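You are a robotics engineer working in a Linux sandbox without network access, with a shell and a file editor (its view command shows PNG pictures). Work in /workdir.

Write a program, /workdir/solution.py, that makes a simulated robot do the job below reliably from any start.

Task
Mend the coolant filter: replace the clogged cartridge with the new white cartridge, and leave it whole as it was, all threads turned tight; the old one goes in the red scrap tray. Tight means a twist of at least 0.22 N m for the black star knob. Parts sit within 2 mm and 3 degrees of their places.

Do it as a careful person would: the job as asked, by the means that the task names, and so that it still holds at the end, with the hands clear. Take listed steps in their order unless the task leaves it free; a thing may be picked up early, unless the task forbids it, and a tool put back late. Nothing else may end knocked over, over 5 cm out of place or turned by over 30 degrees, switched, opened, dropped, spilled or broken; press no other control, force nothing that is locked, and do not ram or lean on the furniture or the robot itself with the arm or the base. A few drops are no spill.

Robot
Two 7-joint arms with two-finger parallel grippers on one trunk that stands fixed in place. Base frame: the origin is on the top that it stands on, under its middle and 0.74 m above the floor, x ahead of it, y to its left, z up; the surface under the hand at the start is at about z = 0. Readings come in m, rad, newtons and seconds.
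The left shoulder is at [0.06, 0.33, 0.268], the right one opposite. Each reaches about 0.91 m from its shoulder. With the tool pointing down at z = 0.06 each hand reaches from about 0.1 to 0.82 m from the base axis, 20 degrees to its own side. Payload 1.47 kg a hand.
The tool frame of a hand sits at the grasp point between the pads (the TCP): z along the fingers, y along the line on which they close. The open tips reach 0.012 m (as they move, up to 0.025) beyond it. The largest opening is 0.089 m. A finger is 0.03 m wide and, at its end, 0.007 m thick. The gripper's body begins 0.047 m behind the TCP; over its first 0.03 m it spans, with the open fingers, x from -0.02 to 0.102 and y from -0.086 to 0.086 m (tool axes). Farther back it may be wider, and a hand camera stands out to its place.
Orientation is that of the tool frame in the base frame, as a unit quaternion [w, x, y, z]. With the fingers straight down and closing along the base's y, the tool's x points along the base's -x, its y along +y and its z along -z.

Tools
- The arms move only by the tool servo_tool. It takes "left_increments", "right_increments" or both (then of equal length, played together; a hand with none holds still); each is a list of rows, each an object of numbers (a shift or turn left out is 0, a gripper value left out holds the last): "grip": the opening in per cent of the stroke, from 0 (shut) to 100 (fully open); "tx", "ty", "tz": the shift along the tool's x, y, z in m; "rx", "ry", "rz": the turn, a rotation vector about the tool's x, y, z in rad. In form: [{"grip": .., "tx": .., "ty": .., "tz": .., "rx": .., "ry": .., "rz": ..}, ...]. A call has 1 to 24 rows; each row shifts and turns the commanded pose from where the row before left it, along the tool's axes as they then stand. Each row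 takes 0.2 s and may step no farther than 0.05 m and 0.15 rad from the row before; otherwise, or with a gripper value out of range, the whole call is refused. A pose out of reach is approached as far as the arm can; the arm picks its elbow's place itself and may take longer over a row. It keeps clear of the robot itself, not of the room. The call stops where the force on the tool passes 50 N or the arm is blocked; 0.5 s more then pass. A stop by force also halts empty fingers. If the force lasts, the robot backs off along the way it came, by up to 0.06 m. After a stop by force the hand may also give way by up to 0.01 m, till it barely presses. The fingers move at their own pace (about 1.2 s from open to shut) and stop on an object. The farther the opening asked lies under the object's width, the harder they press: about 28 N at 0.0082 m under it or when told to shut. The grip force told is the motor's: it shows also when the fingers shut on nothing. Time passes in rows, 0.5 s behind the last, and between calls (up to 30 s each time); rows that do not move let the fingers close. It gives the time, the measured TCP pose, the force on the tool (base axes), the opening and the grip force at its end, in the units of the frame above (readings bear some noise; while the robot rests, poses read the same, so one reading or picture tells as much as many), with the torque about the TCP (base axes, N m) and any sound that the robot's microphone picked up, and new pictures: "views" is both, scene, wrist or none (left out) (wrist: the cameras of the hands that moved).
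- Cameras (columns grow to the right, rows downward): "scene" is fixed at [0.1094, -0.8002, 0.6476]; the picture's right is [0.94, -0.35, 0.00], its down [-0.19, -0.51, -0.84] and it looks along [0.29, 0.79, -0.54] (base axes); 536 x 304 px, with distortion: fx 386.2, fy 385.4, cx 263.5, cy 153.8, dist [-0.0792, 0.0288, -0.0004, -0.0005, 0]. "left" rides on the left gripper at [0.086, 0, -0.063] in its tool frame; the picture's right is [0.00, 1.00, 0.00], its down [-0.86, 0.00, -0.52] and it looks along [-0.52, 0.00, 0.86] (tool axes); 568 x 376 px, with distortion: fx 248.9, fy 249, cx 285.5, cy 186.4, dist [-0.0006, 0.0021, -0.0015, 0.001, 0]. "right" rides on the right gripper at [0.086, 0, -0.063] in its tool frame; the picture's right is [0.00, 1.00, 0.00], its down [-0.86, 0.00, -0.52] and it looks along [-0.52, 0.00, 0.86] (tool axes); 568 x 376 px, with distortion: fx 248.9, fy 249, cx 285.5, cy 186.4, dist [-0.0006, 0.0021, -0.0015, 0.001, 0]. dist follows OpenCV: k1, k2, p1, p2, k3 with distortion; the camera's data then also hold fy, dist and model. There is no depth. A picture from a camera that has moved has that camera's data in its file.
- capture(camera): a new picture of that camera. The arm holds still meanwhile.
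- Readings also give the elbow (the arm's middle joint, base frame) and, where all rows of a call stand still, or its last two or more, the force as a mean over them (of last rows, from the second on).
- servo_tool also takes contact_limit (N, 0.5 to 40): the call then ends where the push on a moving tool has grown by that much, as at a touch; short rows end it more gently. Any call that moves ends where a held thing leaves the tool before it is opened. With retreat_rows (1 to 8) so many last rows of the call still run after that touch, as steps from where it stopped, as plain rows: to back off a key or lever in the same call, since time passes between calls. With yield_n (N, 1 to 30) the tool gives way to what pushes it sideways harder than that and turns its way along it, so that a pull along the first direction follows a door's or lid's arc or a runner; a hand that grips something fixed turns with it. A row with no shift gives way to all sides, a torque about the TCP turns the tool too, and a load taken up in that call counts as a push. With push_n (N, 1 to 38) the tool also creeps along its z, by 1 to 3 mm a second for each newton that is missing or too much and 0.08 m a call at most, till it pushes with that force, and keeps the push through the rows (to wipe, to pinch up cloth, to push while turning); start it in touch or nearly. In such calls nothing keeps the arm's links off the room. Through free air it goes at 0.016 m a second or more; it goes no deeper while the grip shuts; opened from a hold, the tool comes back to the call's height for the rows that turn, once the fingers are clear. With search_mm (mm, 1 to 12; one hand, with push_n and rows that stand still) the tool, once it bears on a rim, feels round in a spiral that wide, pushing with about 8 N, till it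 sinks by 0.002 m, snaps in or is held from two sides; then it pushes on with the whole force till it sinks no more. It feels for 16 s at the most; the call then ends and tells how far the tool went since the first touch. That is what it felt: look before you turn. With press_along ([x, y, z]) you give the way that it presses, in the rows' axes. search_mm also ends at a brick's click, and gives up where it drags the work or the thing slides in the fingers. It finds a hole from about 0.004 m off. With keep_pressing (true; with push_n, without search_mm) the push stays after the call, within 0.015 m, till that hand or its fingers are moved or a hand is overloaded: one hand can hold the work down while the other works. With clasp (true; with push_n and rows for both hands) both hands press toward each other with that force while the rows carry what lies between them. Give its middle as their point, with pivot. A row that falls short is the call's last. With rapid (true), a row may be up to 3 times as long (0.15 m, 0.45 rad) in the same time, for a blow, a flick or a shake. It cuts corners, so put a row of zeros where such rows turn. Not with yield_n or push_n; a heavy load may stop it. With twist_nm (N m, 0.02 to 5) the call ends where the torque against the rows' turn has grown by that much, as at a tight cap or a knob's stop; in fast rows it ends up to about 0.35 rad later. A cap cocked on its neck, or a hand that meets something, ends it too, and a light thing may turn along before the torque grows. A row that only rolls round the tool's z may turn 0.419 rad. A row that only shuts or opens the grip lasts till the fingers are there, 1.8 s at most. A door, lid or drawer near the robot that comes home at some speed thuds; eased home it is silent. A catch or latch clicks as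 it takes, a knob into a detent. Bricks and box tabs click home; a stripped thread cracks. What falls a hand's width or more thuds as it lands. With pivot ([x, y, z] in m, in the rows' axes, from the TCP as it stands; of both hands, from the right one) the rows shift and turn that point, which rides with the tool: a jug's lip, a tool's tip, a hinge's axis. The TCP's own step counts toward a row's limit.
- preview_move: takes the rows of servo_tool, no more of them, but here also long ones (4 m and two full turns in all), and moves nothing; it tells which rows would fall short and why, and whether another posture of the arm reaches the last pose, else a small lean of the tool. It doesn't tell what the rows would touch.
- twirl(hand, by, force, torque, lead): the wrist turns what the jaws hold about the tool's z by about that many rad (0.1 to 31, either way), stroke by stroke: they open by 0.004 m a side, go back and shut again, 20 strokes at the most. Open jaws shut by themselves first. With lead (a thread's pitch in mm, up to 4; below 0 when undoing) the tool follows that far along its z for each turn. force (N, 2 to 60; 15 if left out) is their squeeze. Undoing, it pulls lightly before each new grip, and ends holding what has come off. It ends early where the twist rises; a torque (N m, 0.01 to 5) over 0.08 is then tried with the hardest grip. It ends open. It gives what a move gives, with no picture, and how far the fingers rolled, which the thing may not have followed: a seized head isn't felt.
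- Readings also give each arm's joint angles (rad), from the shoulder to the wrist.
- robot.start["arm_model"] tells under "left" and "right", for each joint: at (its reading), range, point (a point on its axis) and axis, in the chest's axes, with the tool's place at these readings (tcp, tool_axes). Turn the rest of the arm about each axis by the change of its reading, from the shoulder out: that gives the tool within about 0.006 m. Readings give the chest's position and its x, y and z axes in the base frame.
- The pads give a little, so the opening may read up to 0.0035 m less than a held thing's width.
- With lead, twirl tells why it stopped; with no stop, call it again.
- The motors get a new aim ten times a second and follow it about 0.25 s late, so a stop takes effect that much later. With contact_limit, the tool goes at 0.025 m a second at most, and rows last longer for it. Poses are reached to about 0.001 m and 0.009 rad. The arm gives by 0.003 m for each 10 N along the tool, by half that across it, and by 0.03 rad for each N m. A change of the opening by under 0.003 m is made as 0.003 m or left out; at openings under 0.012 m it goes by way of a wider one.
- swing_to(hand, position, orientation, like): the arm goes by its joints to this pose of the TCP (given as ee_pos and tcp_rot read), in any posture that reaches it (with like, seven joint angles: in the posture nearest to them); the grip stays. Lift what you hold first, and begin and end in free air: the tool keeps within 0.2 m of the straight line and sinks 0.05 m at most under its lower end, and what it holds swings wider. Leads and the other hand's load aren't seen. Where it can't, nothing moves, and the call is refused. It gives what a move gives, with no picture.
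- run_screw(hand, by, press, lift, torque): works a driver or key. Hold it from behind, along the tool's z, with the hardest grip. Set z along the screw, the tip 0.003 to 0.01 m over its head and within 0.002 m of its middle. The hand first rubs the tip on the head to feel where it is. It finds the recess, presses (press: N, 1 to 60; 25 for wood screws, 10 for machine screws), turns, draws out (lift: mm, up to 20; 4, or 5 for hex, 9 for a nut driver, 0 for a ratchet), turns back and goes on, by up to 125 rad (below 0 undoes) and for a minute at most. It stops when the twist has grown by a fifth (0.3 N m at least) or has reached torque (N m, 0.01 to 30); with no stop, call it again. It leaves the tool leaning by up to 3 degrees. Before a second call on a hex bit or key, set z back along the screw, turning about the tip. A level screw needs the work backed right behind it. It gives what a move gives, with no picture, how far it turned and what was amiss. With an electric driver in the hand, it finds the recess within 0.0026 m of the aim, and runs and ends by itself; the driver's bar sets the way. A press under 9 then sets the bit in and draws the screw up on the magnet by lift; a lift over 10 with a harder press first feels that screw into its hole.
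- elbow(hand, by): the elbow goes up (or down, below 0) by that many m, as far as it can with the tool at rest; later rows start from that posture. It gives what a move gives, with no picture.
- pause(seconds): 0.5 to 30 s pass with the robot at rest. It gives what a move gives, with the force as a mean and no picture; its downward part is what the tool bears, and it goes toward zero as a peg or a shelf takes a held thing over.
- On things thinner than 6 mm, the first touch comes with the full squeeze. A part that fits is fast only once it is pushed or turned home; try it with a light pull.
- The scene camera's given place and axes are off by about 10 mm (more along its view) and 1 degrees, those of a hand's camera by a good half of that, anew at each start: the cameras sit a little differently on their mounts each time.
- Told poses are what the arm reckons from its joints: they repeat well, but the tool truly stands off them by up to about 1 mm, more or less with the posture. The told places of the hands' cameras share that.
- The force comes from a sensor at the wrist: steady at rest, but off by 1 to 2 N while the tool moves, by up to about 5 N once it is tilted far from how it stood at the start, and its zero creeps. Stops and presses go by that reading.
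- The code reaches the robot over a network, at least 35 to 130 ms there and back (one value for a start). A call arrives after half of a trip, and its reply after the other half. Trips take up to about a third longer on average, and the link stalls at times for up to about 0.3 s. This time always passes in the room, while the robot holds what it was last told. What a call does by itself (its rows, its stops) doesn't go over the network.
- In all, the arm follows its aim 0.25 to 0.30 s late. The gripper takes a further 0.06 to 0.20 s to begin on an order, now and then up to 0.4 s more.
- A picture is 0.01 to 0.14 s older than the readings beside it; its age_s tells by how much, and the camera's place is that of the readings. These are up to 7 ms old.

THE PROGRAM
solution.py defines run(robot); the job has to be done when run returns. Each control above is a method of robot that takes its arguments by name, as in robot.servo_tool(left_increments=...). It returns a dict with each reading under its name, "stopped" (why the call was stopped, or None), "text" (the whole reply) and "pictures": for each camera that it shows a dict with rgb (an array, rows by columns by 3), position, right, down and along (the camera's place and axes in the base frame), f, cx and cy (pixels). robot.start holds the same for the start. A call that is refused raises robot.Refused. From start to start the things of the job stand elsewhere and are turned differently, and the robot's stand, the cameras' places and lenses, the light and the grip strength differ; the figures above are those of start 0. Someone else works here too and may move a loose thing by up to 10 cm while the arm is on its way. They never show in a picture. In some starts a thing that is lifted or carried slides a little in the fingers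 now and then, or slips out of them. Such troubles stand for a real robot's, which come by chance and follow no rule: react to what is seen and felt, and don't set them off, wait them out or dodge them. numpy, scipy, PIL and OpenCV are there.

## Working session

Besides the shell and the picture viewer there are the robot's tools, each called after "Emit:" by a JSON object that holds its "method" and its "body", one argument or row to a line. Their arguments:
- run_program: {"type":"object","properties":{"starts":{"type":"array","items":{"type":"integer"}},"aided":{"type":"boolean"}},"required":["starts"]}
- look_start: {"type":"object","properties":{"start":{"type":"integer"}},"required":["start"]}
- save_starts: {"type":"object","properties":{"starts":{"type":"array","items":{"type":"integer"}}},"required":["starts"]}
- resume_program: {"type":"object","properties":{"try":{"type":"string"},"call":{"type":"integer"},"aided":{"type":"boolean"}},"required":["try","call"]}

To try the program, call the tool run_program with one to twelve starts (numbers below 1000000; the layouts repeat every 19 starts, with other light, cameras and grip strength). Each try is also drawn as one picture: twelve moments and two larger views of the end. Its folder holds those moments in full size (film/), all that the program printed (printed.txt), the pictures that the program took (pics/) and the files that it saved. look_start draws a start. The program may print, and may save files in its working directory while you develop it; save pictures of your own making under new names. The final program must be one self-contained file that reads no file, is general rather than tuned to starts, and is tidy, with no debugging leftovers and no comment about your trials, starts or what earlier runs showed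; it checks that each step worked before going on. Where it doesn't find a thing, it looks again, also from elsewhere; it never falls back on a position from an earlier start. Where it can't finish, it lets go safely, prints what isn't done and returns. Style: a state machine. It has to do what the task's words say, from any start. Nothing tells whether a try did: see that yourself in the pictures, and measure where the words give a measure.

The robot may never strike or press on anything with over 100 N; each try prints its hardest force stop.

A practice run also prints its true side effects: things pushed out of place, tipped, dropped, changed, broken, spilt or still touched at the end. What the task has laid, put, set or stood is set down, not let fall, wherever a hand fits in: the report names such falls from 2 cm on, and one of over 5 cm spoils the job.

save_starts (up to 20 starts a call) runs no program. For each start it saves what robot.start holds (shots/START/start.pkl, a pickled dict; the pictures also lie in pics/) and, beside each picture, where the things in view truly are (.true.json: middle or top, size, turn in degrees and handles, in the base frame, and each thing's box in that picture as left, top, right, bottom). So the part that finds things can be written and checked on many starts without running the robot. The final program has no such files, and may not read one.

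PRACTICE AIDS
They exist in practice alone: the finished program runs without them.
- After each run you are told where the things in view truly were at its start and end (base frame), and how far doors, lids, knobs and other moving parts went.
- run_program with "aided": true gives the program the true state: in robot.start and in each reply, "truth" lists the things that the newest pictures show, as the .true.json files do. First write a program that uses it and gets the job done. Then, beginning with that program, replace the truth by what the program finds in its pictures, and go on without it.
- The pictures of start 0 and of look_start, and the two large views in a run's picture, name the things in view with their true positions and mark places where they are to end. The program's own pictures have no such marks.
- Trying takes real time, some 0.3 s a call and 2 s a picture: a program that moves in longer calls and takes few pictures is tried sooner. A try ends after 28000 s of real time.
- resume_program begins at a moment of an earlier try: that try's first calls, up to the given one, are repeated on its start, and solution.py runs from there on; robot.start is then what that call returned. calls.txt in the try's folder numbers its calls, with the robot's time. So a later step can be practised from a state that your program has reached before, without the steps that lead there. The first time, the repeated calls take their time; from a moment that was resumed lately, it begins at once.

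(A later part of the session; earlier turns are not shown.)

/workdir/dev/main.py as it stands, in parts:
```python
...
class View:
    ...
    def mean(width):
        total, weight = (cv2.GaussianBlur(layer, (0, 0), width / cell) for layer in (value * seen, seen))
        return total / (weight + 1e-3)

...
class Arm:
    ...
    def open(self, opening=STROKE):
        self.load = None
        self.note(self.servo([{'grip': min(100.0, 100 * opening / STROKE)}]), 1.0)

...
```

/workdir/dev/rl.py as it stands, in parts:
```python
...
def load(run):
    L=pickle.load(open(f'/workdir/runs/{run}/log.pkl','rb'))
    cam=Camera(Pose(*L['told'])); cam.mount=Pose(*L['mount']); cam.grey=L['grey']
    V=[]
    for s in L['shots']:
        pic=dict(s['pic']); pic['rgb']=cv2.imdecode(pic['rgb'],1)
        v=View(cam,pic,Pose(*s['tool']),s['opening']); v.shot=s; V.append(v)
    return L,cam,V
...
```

View /workdir/runs/036_start311/film.png

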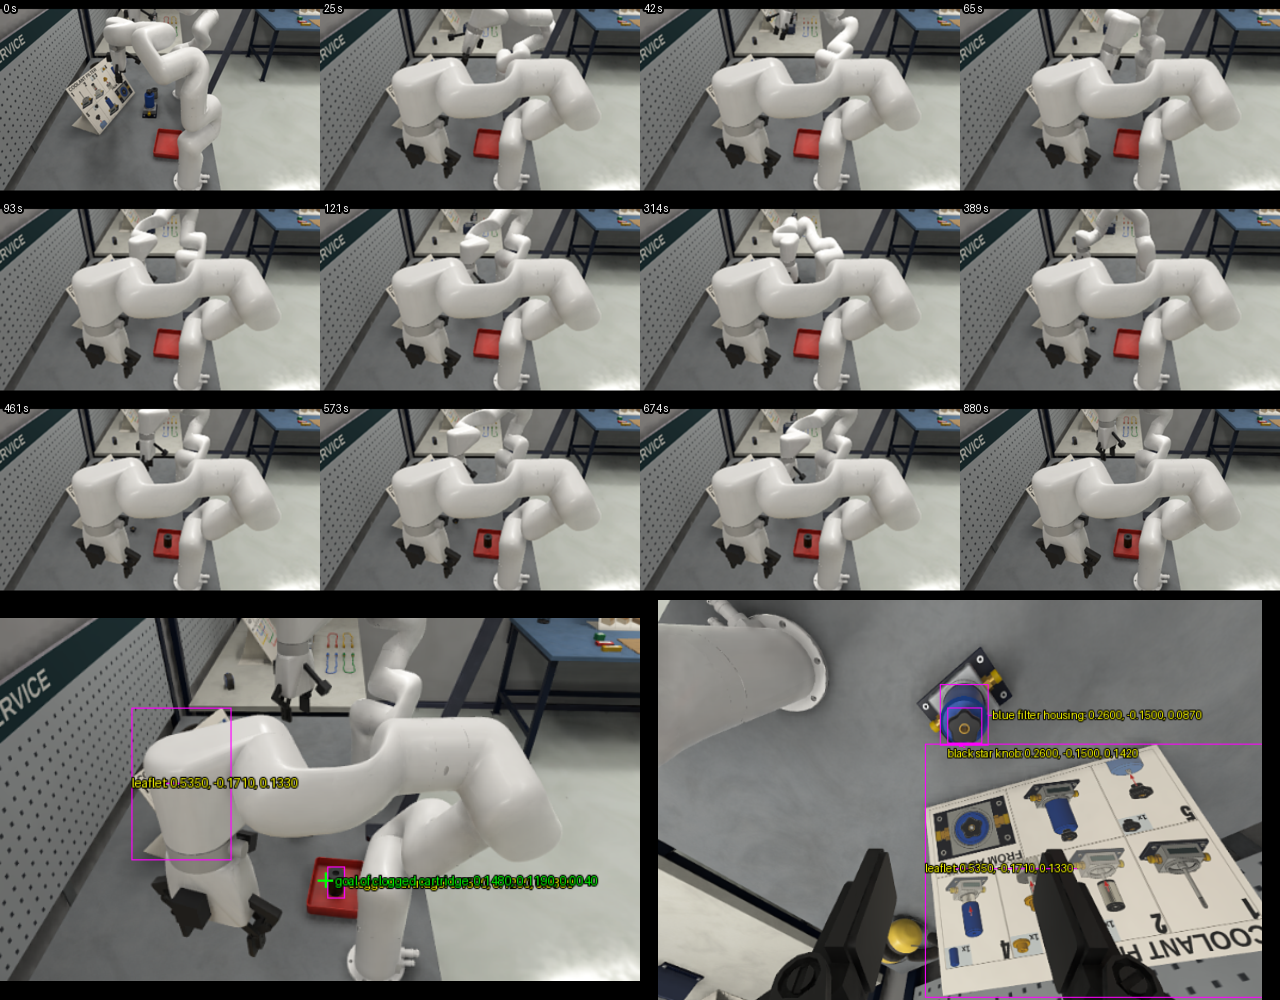

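```bash
cd /workdir/runs; tail -12 036_start311/calls.txt | cut -c1-220; for d in 036_*; do echo $d $(grep -c . $d/calls.txt) $(grep twirl $d/calls.txt | tail -1 | cut -c1-200); done; ls 036_start311/pics | tail -4; cmp 036_start311/solution.py ../solution.py && echo same
```

```text
290 850.3 s servo_tool
291 851.8 s elbow
292 852.6 s servo_tool
293 853.0 s preview_move
294 853.8 s servo_tool
295 856.6 s servo_tool
296 858.0 s servo_tool
297 870.0 s twirl
298 871.0 s servo_tool
299 872.2 s servo_tool
300 877.6 s servo_tool
301 880.3 s servo_tool
036_start300 233 229 716.4 s twirl
036_start301 245 241 744.4 s twirl
036_start302 240 236 739.5 s twirl
036_start303 264 260 798.6 s twirl
036_start304 237 233 740.5 s twirl
036_start305 242 238 755.7 s twirl
036_start306 238 234 738.2 s twirl
036_start307 254 250 730.6 s twirl
036_start308 239 235 729.5 s twirl
036_start309 247 243 760.0 s twirl
036_start310 343 339 916.2 s twirl
036_start311 301 297 870.0 s twirl
316_right.json
316_right.png
329_right.json
329_right.png
same
```

```bash
cd /workdir/runs; python - <<'E'
import glob,json,cv2,numpy as np
rods={300:(.26,-.1),301:(.26,-.05),302:(.26,0),303:(.21,0),304:(.21,-.05),305:(.21,0),306:(.26,-.05),307:(.26,-.05),308:(.26,-.15),309:(.21,-.15),310:(.26,-.05),311:(.26,-.15)}
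ims=[]
for n,rod in rods.items():
    best=None
    for f in sorted(glob.glob(f'036_start{n}/pics/*_right.json')):
        c=json.load(open(f)); p=np.array(c['position']); R=np.array([c['right'],c['down'],c['along']])
        if not .07<np.hypot(*(p[:2]-rod))<.1 or not .235<p[2]<.275: continue
        im=cv2.imread(f[:-4]+'png')
        def px(z):
            l=R@(np.r_[rod,z]-p); return int(c['cx']+c['f']*l[0]/l[2]),int(c['cy']+c['f']*l[1]/l[2])
        u,v=px(.112); patch=im[v-15:v+15,u-15:u+15].astype(int)
        if patch.size and np.mean((patch[...,1]-patch[...,0])>50)>.4:
            u,v=px(.09); best=(f,np.pad(im,((80,80),(80,80),(0,0)))[v:v+160,u:u+160])
    im=cv2.resize(best[1],(240,240)); cv2.putText(im,str(n),(4,20),0,.7,(0,0,255),2); ims.append(im)
cv2.imwrite('/tmp/a.png',np.vstack([np.hstack(ims[k:k+4]) for k in (0,4,8)]))
E
```

```text
(no output)
```

View /tmp/a.png

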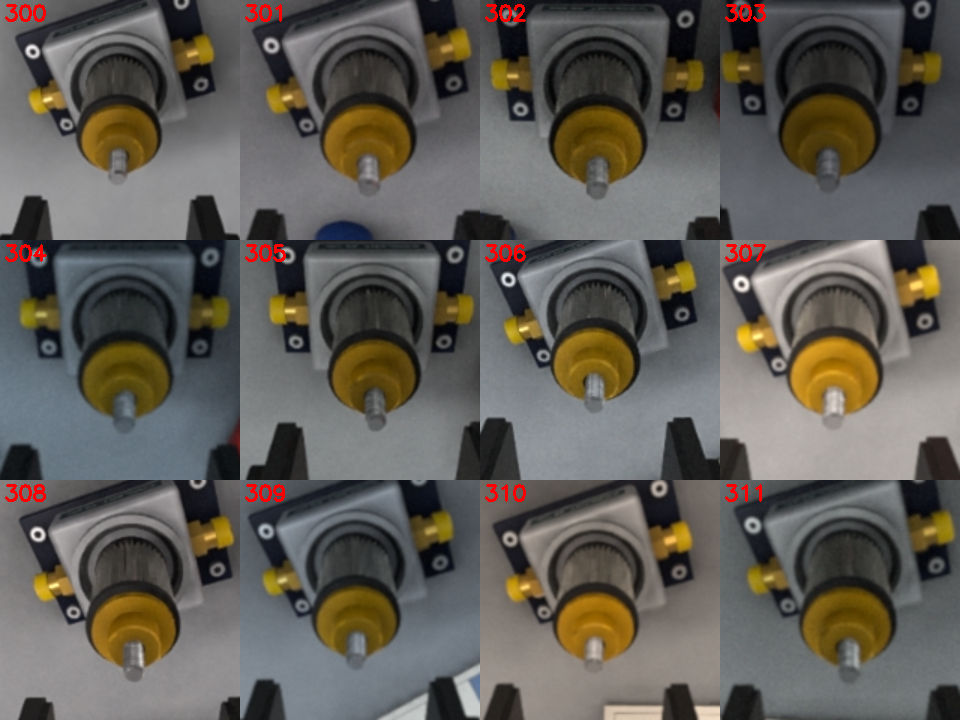

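Emit:
{"method": "run_program", "body": {
  "starts": [312,313,314,315,316,317,318,319,320,321,322,323]
}}

```text
start 312: the program ran to its end; ended at 791 s after 250 calls; force stops 0; side effects: none; picture: runs/037_start312/film.png
truly, at the start (base frame, m): white cartridge middle [0.2, -0.198, 0.032], turned 24.0 degrees; blue filter housing middle [0.26, -0.05, 0.087], turned -90.0 degrees; black star knob middle [0.26, -0.05, 0.143], turned -90.0 degrees; scrap top [0.204, 0.172, 0.004], turned -125.0 degrees; leaflet middle [0.53, -0.187, 0.133], turned -107.0 degrees
truly, at the end (base frame, m): blue filter housing middle [0.26, -0.05, 0.087], turned -85.0 degrees; black star knob middle [0.26, -0.05, 0.142], turned -144.0 degrees; clogged cartridge middle [0.207, 0.171, 0.036], turned -72.0 degrees; scrap top [0.204, 0.172, 0.004], turned -125.0 degrees; leaflet middle [0.53, -0.187, 0.133], turned -107.0 degrees; red scrap tray middle [0.204, 0.172, 0.018], turned -125.0 degrees
Done: the new cartridge is in, the knob is tight and the clogged cartridge is in the tray.

start 313: the program ran to its end; ended at 731 s after 236 calls; force stops 0; side effects: none; picture: runs/037_start313/film.png
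truly, at the start (base frame, m): white cartridge middle [0.297, -0.039, 0.032], turned -101.0 degrees; blue filter housing middle [0.21, -0.1, 0.087], turned -90.0 degrees; black star knob middle [0.21, -0.1, 0.143], turned -90.0 degrees; leaflet middle [0.531, 0.004, 0.133], turned -74.0 degrees
truly, at the end (base frame, m): white cartridge middle [0.21, -0.1, 0.074], turned -101.0 degrees; blue filter housing middle [0.21, -0.1, 0.087], turned -98.0 degrees; black star knob middle [0.21, -0.1, 0.142], turned -110.0 degrees; clogged cartridge middle [0.184, 0.195, 0.036], turned -72.0 degrees; scrap top [0.183, 0.194, 0.004], turned -80.0 degrees; leaflet middle [0.531, 0.004, 0.133], turned -74.0 degrees
Done: the new cartridge is in, the knob is tight and the clogged cartridge is in the tray.

start 314: the program ran to its end; ended at 871 s after 297 calls; force stops 0; side effects: none; picture: runs/037_start314/film.png
truly, at the start (base frame, m): white cartridge middle [0.118, -0.021, 0.032], turned 145.0 degrees; blue filter housing middle [0.16, -0.15, 0.087], turned -90.0 degrees; black star knob middle [0.16, -0.15, 0.143], turned -90.0 degrees; scrap top [0.216, 0.123, 0.004], turned -99.0 degrees; leaflet middle [0.444, -0.067, 0.133], turned -81.0 degrees; red scrap tray middle [0.216, 0.123, 0.018], turned -99.0 degrees
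truly, at the end (base frame, m): blue filter housing middle [0.16, -0.15, 0.087], turned -86.0 degrees; black star knob middle [0.16, -0.15, 0.142], turned 115.0 degrees; clogged cartridge middle [0.215, 0.121, 0.036], turned -90.0 degrees; scrap top [0.216, 0.123, 0.004], turned -99.0 degrees; leaflet middle [0.444, -0.067, 0.133], turned -81.0 degrees
star knob: it slipped out of the fingers
Done: the new cartridge is in, the knob is tight and the clogged cartridge is in the tray.

start 315: the program ran to its end; ended at 783 s after 265 calls; force stops 0; side effects: none; picture: runs/037_start315/film.png
truly, at the start (base frame, m): white cartridge middle [-0.002, -0.11, 0.032], turned -120.0 degrees; blue filter housing middle [0.21, -0.1, 0.087], turned -90.0 degrees; black star knob middle [0.21, -0.1, 0.143], turned -90.0 degrees; scrap top [0.19, 0.131, 0.004], turned -67.0 degrees; leaflet middle [0.467, 0.021, 0.133], turned -104.0 degrees; red scrap tray middle [0.19, 0.131, 0.018], turned -67.0 degrees
truly, at the end (base frame, m): blue filter housing middle [0.21, -0.1, 0.087], turned -90.0 degrees; black star knob middle [0.21, -0.1, 0.142], turned -128.0 degrees; clogged cartridge middle [0.191, 0.129, 0.036], turned -90.0 degrees; scrap top [0.19, 0.131, 0.004], turned -67.0 degrees; leaflet middle [0.467, 0.021, 0.133], turned -104.0 degrees; red scrap tray middle [0.19, 0.131, 0.018], turned -67.0 degrees
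Done: the new cartridge is in, the knob is tight and the clogged cartridge is in the tray.

start 316: the program ran to its end; ended at 848 s after 303 calls; force stops 0; side effects: none; picture: runs/037_start316/film.png
truly, at the start (base frame, m): white cartridge middle [0.339, -0.105, 0.032], turned -2.0 degrees; blue filter housing middle [0.26, 0.0, 0.087], turned -90.0 degrees; black star knob middle [0.26, 0.0, 0.143], turned -90.0 degrees; scrap top [0.323, 0.259, 0.004], turned -57.0 degrees; leaflet middle [0.56, -0.019, 0.133], turned -85.0 degrees; red scrap tray middle [0.323, 0.259, 0.018], turned -57.0 degrees
truly, at the end (base frame, m): white cartridge middle [0.26, 0.0, 0.074], turned 17.0 degrees; blue filter housing middle [0.26, 0.0, 0.087], turned -93.0 degrees; black star knob middle [0.26, 0.0, 0.142], turned -140.0 degrees; clogged cartridge middle [0.321, 0.261, 0.024], turned -54.0 degrees; scrap top [0.323, 0.259, 0.004], turned -57.0 degrees; leaflet middle [0.56, -0.019, 0.133], turned -85.0 degrees
housing: it slipped out of the fingers
clogged cartridge: it slipped out of the fingers
clogged cartridge: it is not where it was expected
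Done: the new cartridge is in, the knob is tight and the clogged cartridge is in the tray.

start 317: the program ran to its end; ended at 782 s after 243 calls; force stops 0; side effects: none; picture: runs/037_start317/film.png
truly, at the start (base frame, m): white cartridge middle [0.166, -0.195, 0.032], turned 137.0 degrees; blue filter housing middle [0.26, -0.15, 0.087], turned -90.0 degrees; black star knob middle [0.26, -0.15, 0.143], turned -90.0 degrees; scrap top [0.207, 0.036, 0.004], turned -76.0 degrees; leaflet middle [0.543, -0.103, 0.133], turned -95.0 degrees; red scrap tray middle [0.207, 0.036, 0.018], turned -76.0 degrees; ear defenders middle [0.67, -0.65, 0.041], turned -80.0 degrees
truly, at the end (base frame, m): blue filter housing middle [0.26, -0.149, 0.087], turned -90.0 degrees; black star knob middle [0.26, -0.15, 0.142], turned -126.0 degrees; clogged cartridge middle [0.206, 0.036, 0.036], turned -73.0 degrees; leaflet middle [0.543, -0.103, 0.133], turned -95.0 degrees; red scrap tray middle [0.207, 0.036, 0.018], turned -76.0 degrees
Done: the new cartridge is in, the knob is tight and the clogged cartridge is in the tray.

start 318: the program ran to its end; ended at 1046 s after 408 calls; force stops 0; side effects: none; picture: runs/037_start318/film.png
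truly, at the start (base frame, m): white cartridge middle [0.264, -0.374, 0.032], turned -152.0 degrees; blue filter housing middle [0.26, -0.05, 0.087], turned -90.0 degrees; black star knob middle [0.26, -0.05, 0.143], turned -90.0 degrees; scrap top [0.224, 0.235, 0.004], turned -108.0 degrees; leaflet middle [0.514, 0.006, 0.133], turned -77.0 degrees; red scrap tray middle [0.224, 0.235, 0.018], turned -108.0 degrees
truly, at the end (base frame, m): blue filter housing middle [0.26, -0.049, 0.087], turned 166.0 degrees; black star knob middle [0.26, -0.05, 0.142], turned -69.0 degrees; clogged cartridge middle [0.225, 0.236, 0.036], turned -72.0 degrees; scrap top [0.224, 0.235, 0.004], turned -108.0 degrees; leaflet middle [0.515, 0.007, 0.133], turned -77.0 degrees
housing: it slipped out of the fingers
housing: it slipped out of the fingers
Done: the new cartridge is in, the knob is tight and the clogged cartridge is in the tray.

start 319: the program ran to its end; ended at 756 s after 235 calls; force stops 0; side effects: none; picture: runs/037_start319/film.png
truly, at the start (base frame, m): white cartridge middle [0.369, -0.164, 0.032], turned -96.0 degrees; blue filter housing middle [0.26, -0.1, 0.087], turned -90.0 degrees; black star knob middle [0.26, -0.1, 0.143], turned -90.0 degrees; scrap top [0.363, 0.135, 0.004], turned -98.0 degrees; leaflet middle [0.586, -0.195, 0.133], turned -99.0 degrees; red scrap tray middle [0.363, 0.135, 0.018], turned -98.0 degrees
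truly, at the end (base frame, m): white cartridge middle [0.26, -0.1, 0.074], turned -78.0 degrees; blue filter housing middle [0.259, -0.1, 0.087], turned -90.0 degrees; black star knob middle [0.26, -0.1, 0.142], turned -107.0 degrees; clogged cartridge middle [0.365, 0.135, 0.036], turned -72.0 degrees; scrap top [0.363, 0.135, 0.004], turned -98.0 degrees; leaflet middle [0.586, -0.195, 0.133], turned -99.0 degrees
Done: the new cartridge is in, the knob is tight and the clogged cartridge is in the tray.

start 320: the program ran to its end; ended at 729 s after 233 calls; force stops 0; side effects: none; picture: runs/037_start320/film.png
truly, at the start (base frame, m): white cartridge middle [0.366, 0.0, 0.032], turned -83.0 degrees; blue filter housing middle [0.26, -0.05, 0.087], turned -90.0 degrees; black star knob middle [0.26, -0.05, 0.143], turned -90.0 degrees; scrap top [0.273, 0.248, 0.004], turned -52.0 degrees; red scrap tray middle [0.273, 0.248, 0.018], turned -52.0 degrees; leaflet middle [0.628, -0.147, 0.133], turned -109.0 degrees
truly, at the end (base frame, m): white cartridge middle [0.26, -0.05, 0.074], turned -65.0 degrees; blue filter housing middle [0.26, -0.049, 0.087], turned -90.0 degrees; black star knob middle [0.26, -0.05, 0.142], turned -114.0 degrees; clogged cartridge middle [0.274, 0.25, 0.036], turned -73.0 degrees; scrap top [0.273, 0.248, 0.004], turned -52.0 degrees
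Done: the new cartridge is in, the knob is tight and the clogged cartridge is in the tray.

start 321: the program ran to its end; ended at 712 s after 231 calls; force stops 0; side effects: none; picture: runs/037_start321/film.png
truly, at the start (base frame, m): white cartridge middle [0.189, -0.167, 0.032], turned 46.0 degrees; blue filter housing middle [0.26, 0.0, 0.087], turned -90.0 degrees; black star knob middle [0.26, 0.0, 0.143], turned -90.0 degrees; scrap top [0.235, 0.165, 0.004], turned -91.0 degrees; red scrap tray middle [0.235, 0.165, 0.018], turned -91.0 degrees; leaflet middle [0.631, 0.029, 0.133], turned -86.0 degrees
truly, at the end (base frame, m): blue filter housing middle [0.261, 0.0, 0.087], turned -90.0 degrees; black star knob middle [0.26, 0.0, 0.142], turned -165.0 degrees; clogged cartridge middle [0.24, 0.17, 0.036], turned -90.0 degrees; scrap top [0.235, 0.165, 0.004], turned -91.0 degrees; red scrap tray middle [0.235, 0.165, 0.018], turned -91.0 degrees
Done: the new cartridge is in, the knob is tight and the clogged cartridge is in the tray.

start 322: the program ran to its end; ended at 902 s after 328 calls; force stops 0; side effects: none; picture: runs/037_start322/film.png
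truly, at the start (base frame, m): white cartridge middle [0.025, -0.19, 0.032], turned -69.0 degrees; blue filter housing middle [0.21, 0.0, 0.087], turned -90.0 degrees; black star knob middle [0.21, 0.0, 0.143], turned -90.0 degrees; scrap top [0.284, 0.251, 0.004], turned -115.0 degrees; leaflet middle [0.507, -0.139, 0.133], turned -91.0 degrees; red scrap tray middle [0.284, 0.251, 0.018], turned -115.0 degrees
truly, at the end (base frame, m): blue filter housing middle [0.21, 0.0, 0.087], turned -94.0 degrees; black star knob middle [0.21, 0.0, 0.142], turned -143.0 degrees; clogged cartridge middle [0.284, 0.251, 0.036], turned -84.0 degrees; scrap top [0.284, 0.251, 0.004], turned -115.0 degrees; leaflet middle [0.507, -0.139, 0.133], turned -91.0 degrees
housing: it slipped out of the fingers
new cartridge: it slipped out of the fingers
new cartridge: it is no longer between the fingers
Done: the new cartridge is in, the knob is tight and the clogged cartridge is in the tray.

start 323: the program ran to its end; ended at 787 s after 270 calls; force stops 0; side effects: none; picture: runs/037_start323/film.png
truly, at the start (base frame, m): white cartridge middle [0.13, -0.182, 0.032], turned -103.0 degrees; blue filter housing middle [0.21, -0.05, 0.087], turned -90.0 degrees; black star knob middle [0.21, -0.05, 0.143], turned -90.0 degrees; scrap top [0.309, 0.129, 0.004], turned -104.0 degrees; red scrap tray middle [0.309, 0.129, 0.018], turned -104.0 degrees; leaflet middle [0.578, -0.14, 0.133], turned -86.0 degrees
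truly, at the end (base frame, m): blue filter housing middle [0.21, -0.05, 0.087], turned -91.0 degrees; black star knob middle [0.21, -0.05, 0.142], turned -132.0 degrees; clogged cartridge middle [0.311, 0.131, 0.036], turned -90.0 degrees; scrap top [0.309, 0.129, 0.004], turned -104.0 degrees; red scrap tray middle [0.309, 0.129, 0.018], turned -104.0 degrees
retainer: it slipped out of the fingers
Done: the new cartridge is in, the knob is tight and the clogged cartridge is in the tray.
```

```bash
cd /workdir/runs; python - <<'E'
import glob,json,cv2,numpy as np
rods={312:(.26,-.05),313:(.21,-.1),314:(.16,-.15),315:(.21,-.1),316:(.26,0),317:(.26,-.15),318:(.26,-.05),319:(.26,-.1),320:(.26,-.05),321:(.26,0),322:(.21,0),323:(.21,-.05)}
ims=[]
for n,rod in rods.items():
    best=None
    for f in sorted(glob.glob(f'037_start{n}/pics/*_right.json')):
        c=json.load(open(f)); p=np.array(c['position']); R=np.array([c['right'],c['down'],c['along']])
        if not .07<np.hypot(*(p[:2]-rod))<.1 or not .235<p[2]<.275: continue
        im=cv2.imread(f[:-4]+'png')
        def px(z):
            l=R@(np.r_[rod,z]-p); return int(c['cx']+c['f']*l[0]/l[2]),int(c['cy']+c['f']*l[1]/l[2])
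        u,v=px(.112); patch=im[v-15:v+15,u-15:u+15].astype(int)
        if patch.size and np.mean((patch[...,1]-patch[...,0])>40)>.4:
            u,v=px(.09); best=(f,np.pad(im,((80,80),(80,80),(0,0)))[v:v+160,u:u+160])
    im=cv2.resize(best[1],(240,240)); cv2.putText(im,str(n),(4,20),0,.7,(0,0,255),2); ims.append(im)
cv2.imwrite('/tmp/a.png',np.vstack([np.hstack(ims[k:k+4]) for k in (0,4,8)]))
E
cat 03[67]_*/printed.txt | sort | uniq -c; grep -l slipped 03[67]_*/printed.txt | wc -l; cmp 037_start323/solution.py ../solution.py && echo same; grep -n "#" ../solution.py | cut -c1-140
```

```text
     24 Done: the new cartridge is in, the knob is tight and the clogged cartridge is in the tray.
      1 clogged cartridge: it is not where it was expected
      1 clogged cartridge: it slipped out of the fingers
      5 housing: it slipped out of the fingers
      1 new cartridge: it is no longer between the fingers
      3 new cartridge: it slipped out of the fingers
      2 retainer: it slipped out of the fingers
      2 star knob: it slipped out of the fingers
8
same
27:# ---------------------------------------------------------------------------- geometry
85:# ---------------------------------------------------------------------------- the parts
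224:# ---------------------------------------------------------------------------- the hand's camera
358:# ---------------------------------------------------------------------------- finding things in pictures
587:# ---------------------------------------------------------------------------- stances and the arm
588:#
589:# A stance is an array (x, y, z, yaw, pitch) for the TCP. The fingers close along a level line; with
590:# pitch 0 they point down, and a pitch over 0 leans the wrist toward the yaw, with the camera on top.
777:# ---------------------------------------------------------------------------- the bench
786:# The robot's own stand, as upright columns (x, y, radius, bottom, top): arm bases, camera post, its bracket and pole.
951:# ---------------------------------------------------------------------------- the job
961:# The views for calibration: the roll of the last joint, and where the knob's top lies in the tool frame.
1018:    # ------------------------------------------------------------------------ getting to know the bench
1081:    # ------------------------------------------------------------------------ taking a part
1190:    # ------------------------------------------------------------------------ putting it where it belongs
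1302:    # ------------------------------------------------------------------------ when a step fails
1350:    # ------------------------------------------------------------------------ seeing
1486:    # ------------------------------------------------------------------------ moving
```

View /tmp/a.png

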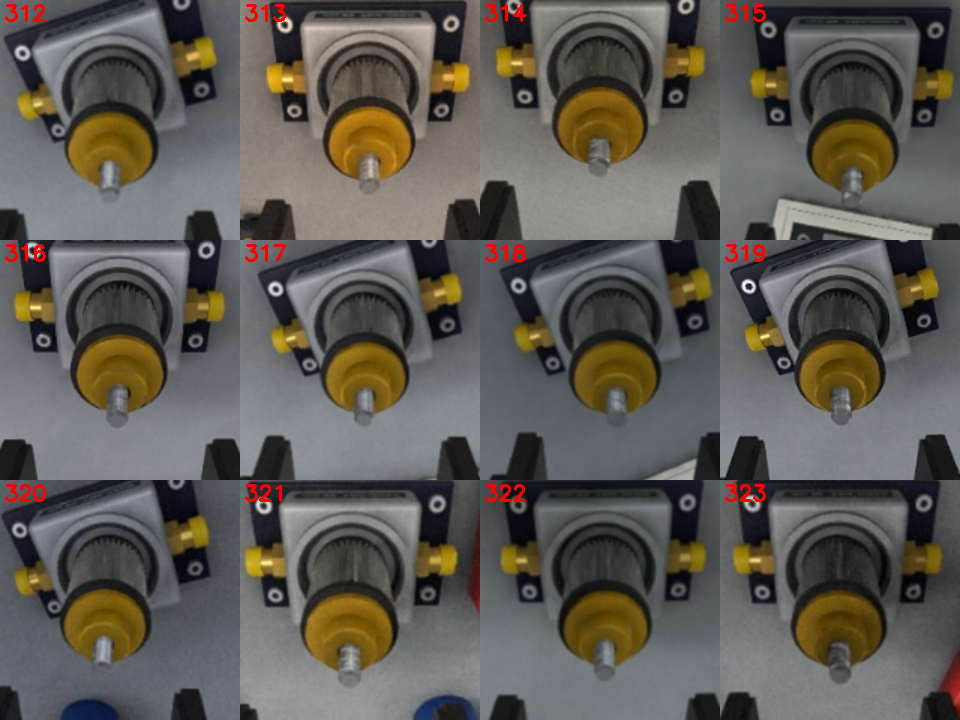

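View /workdir/runs/037_start316/film.png

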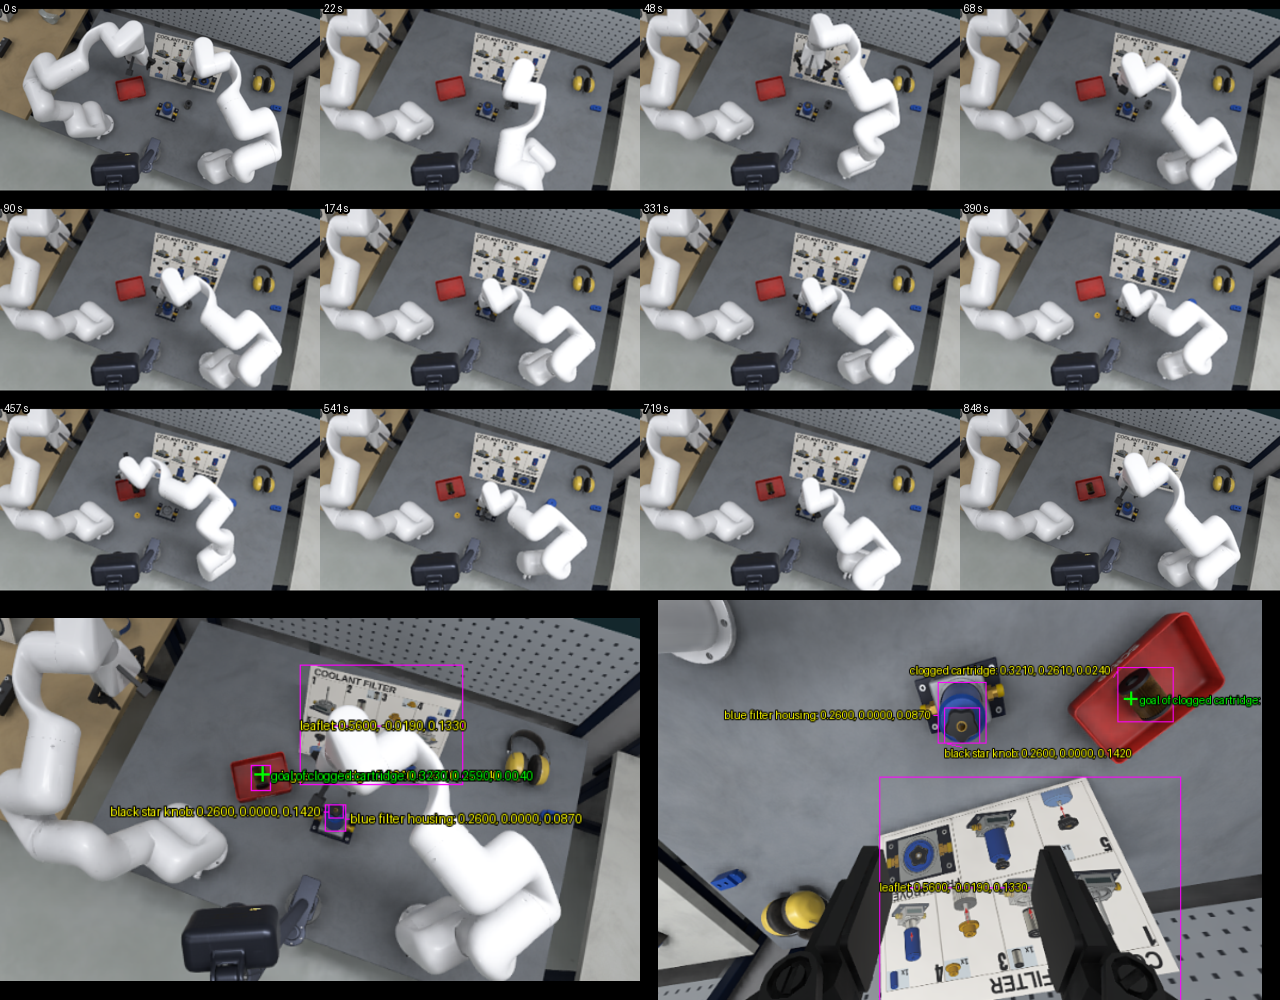

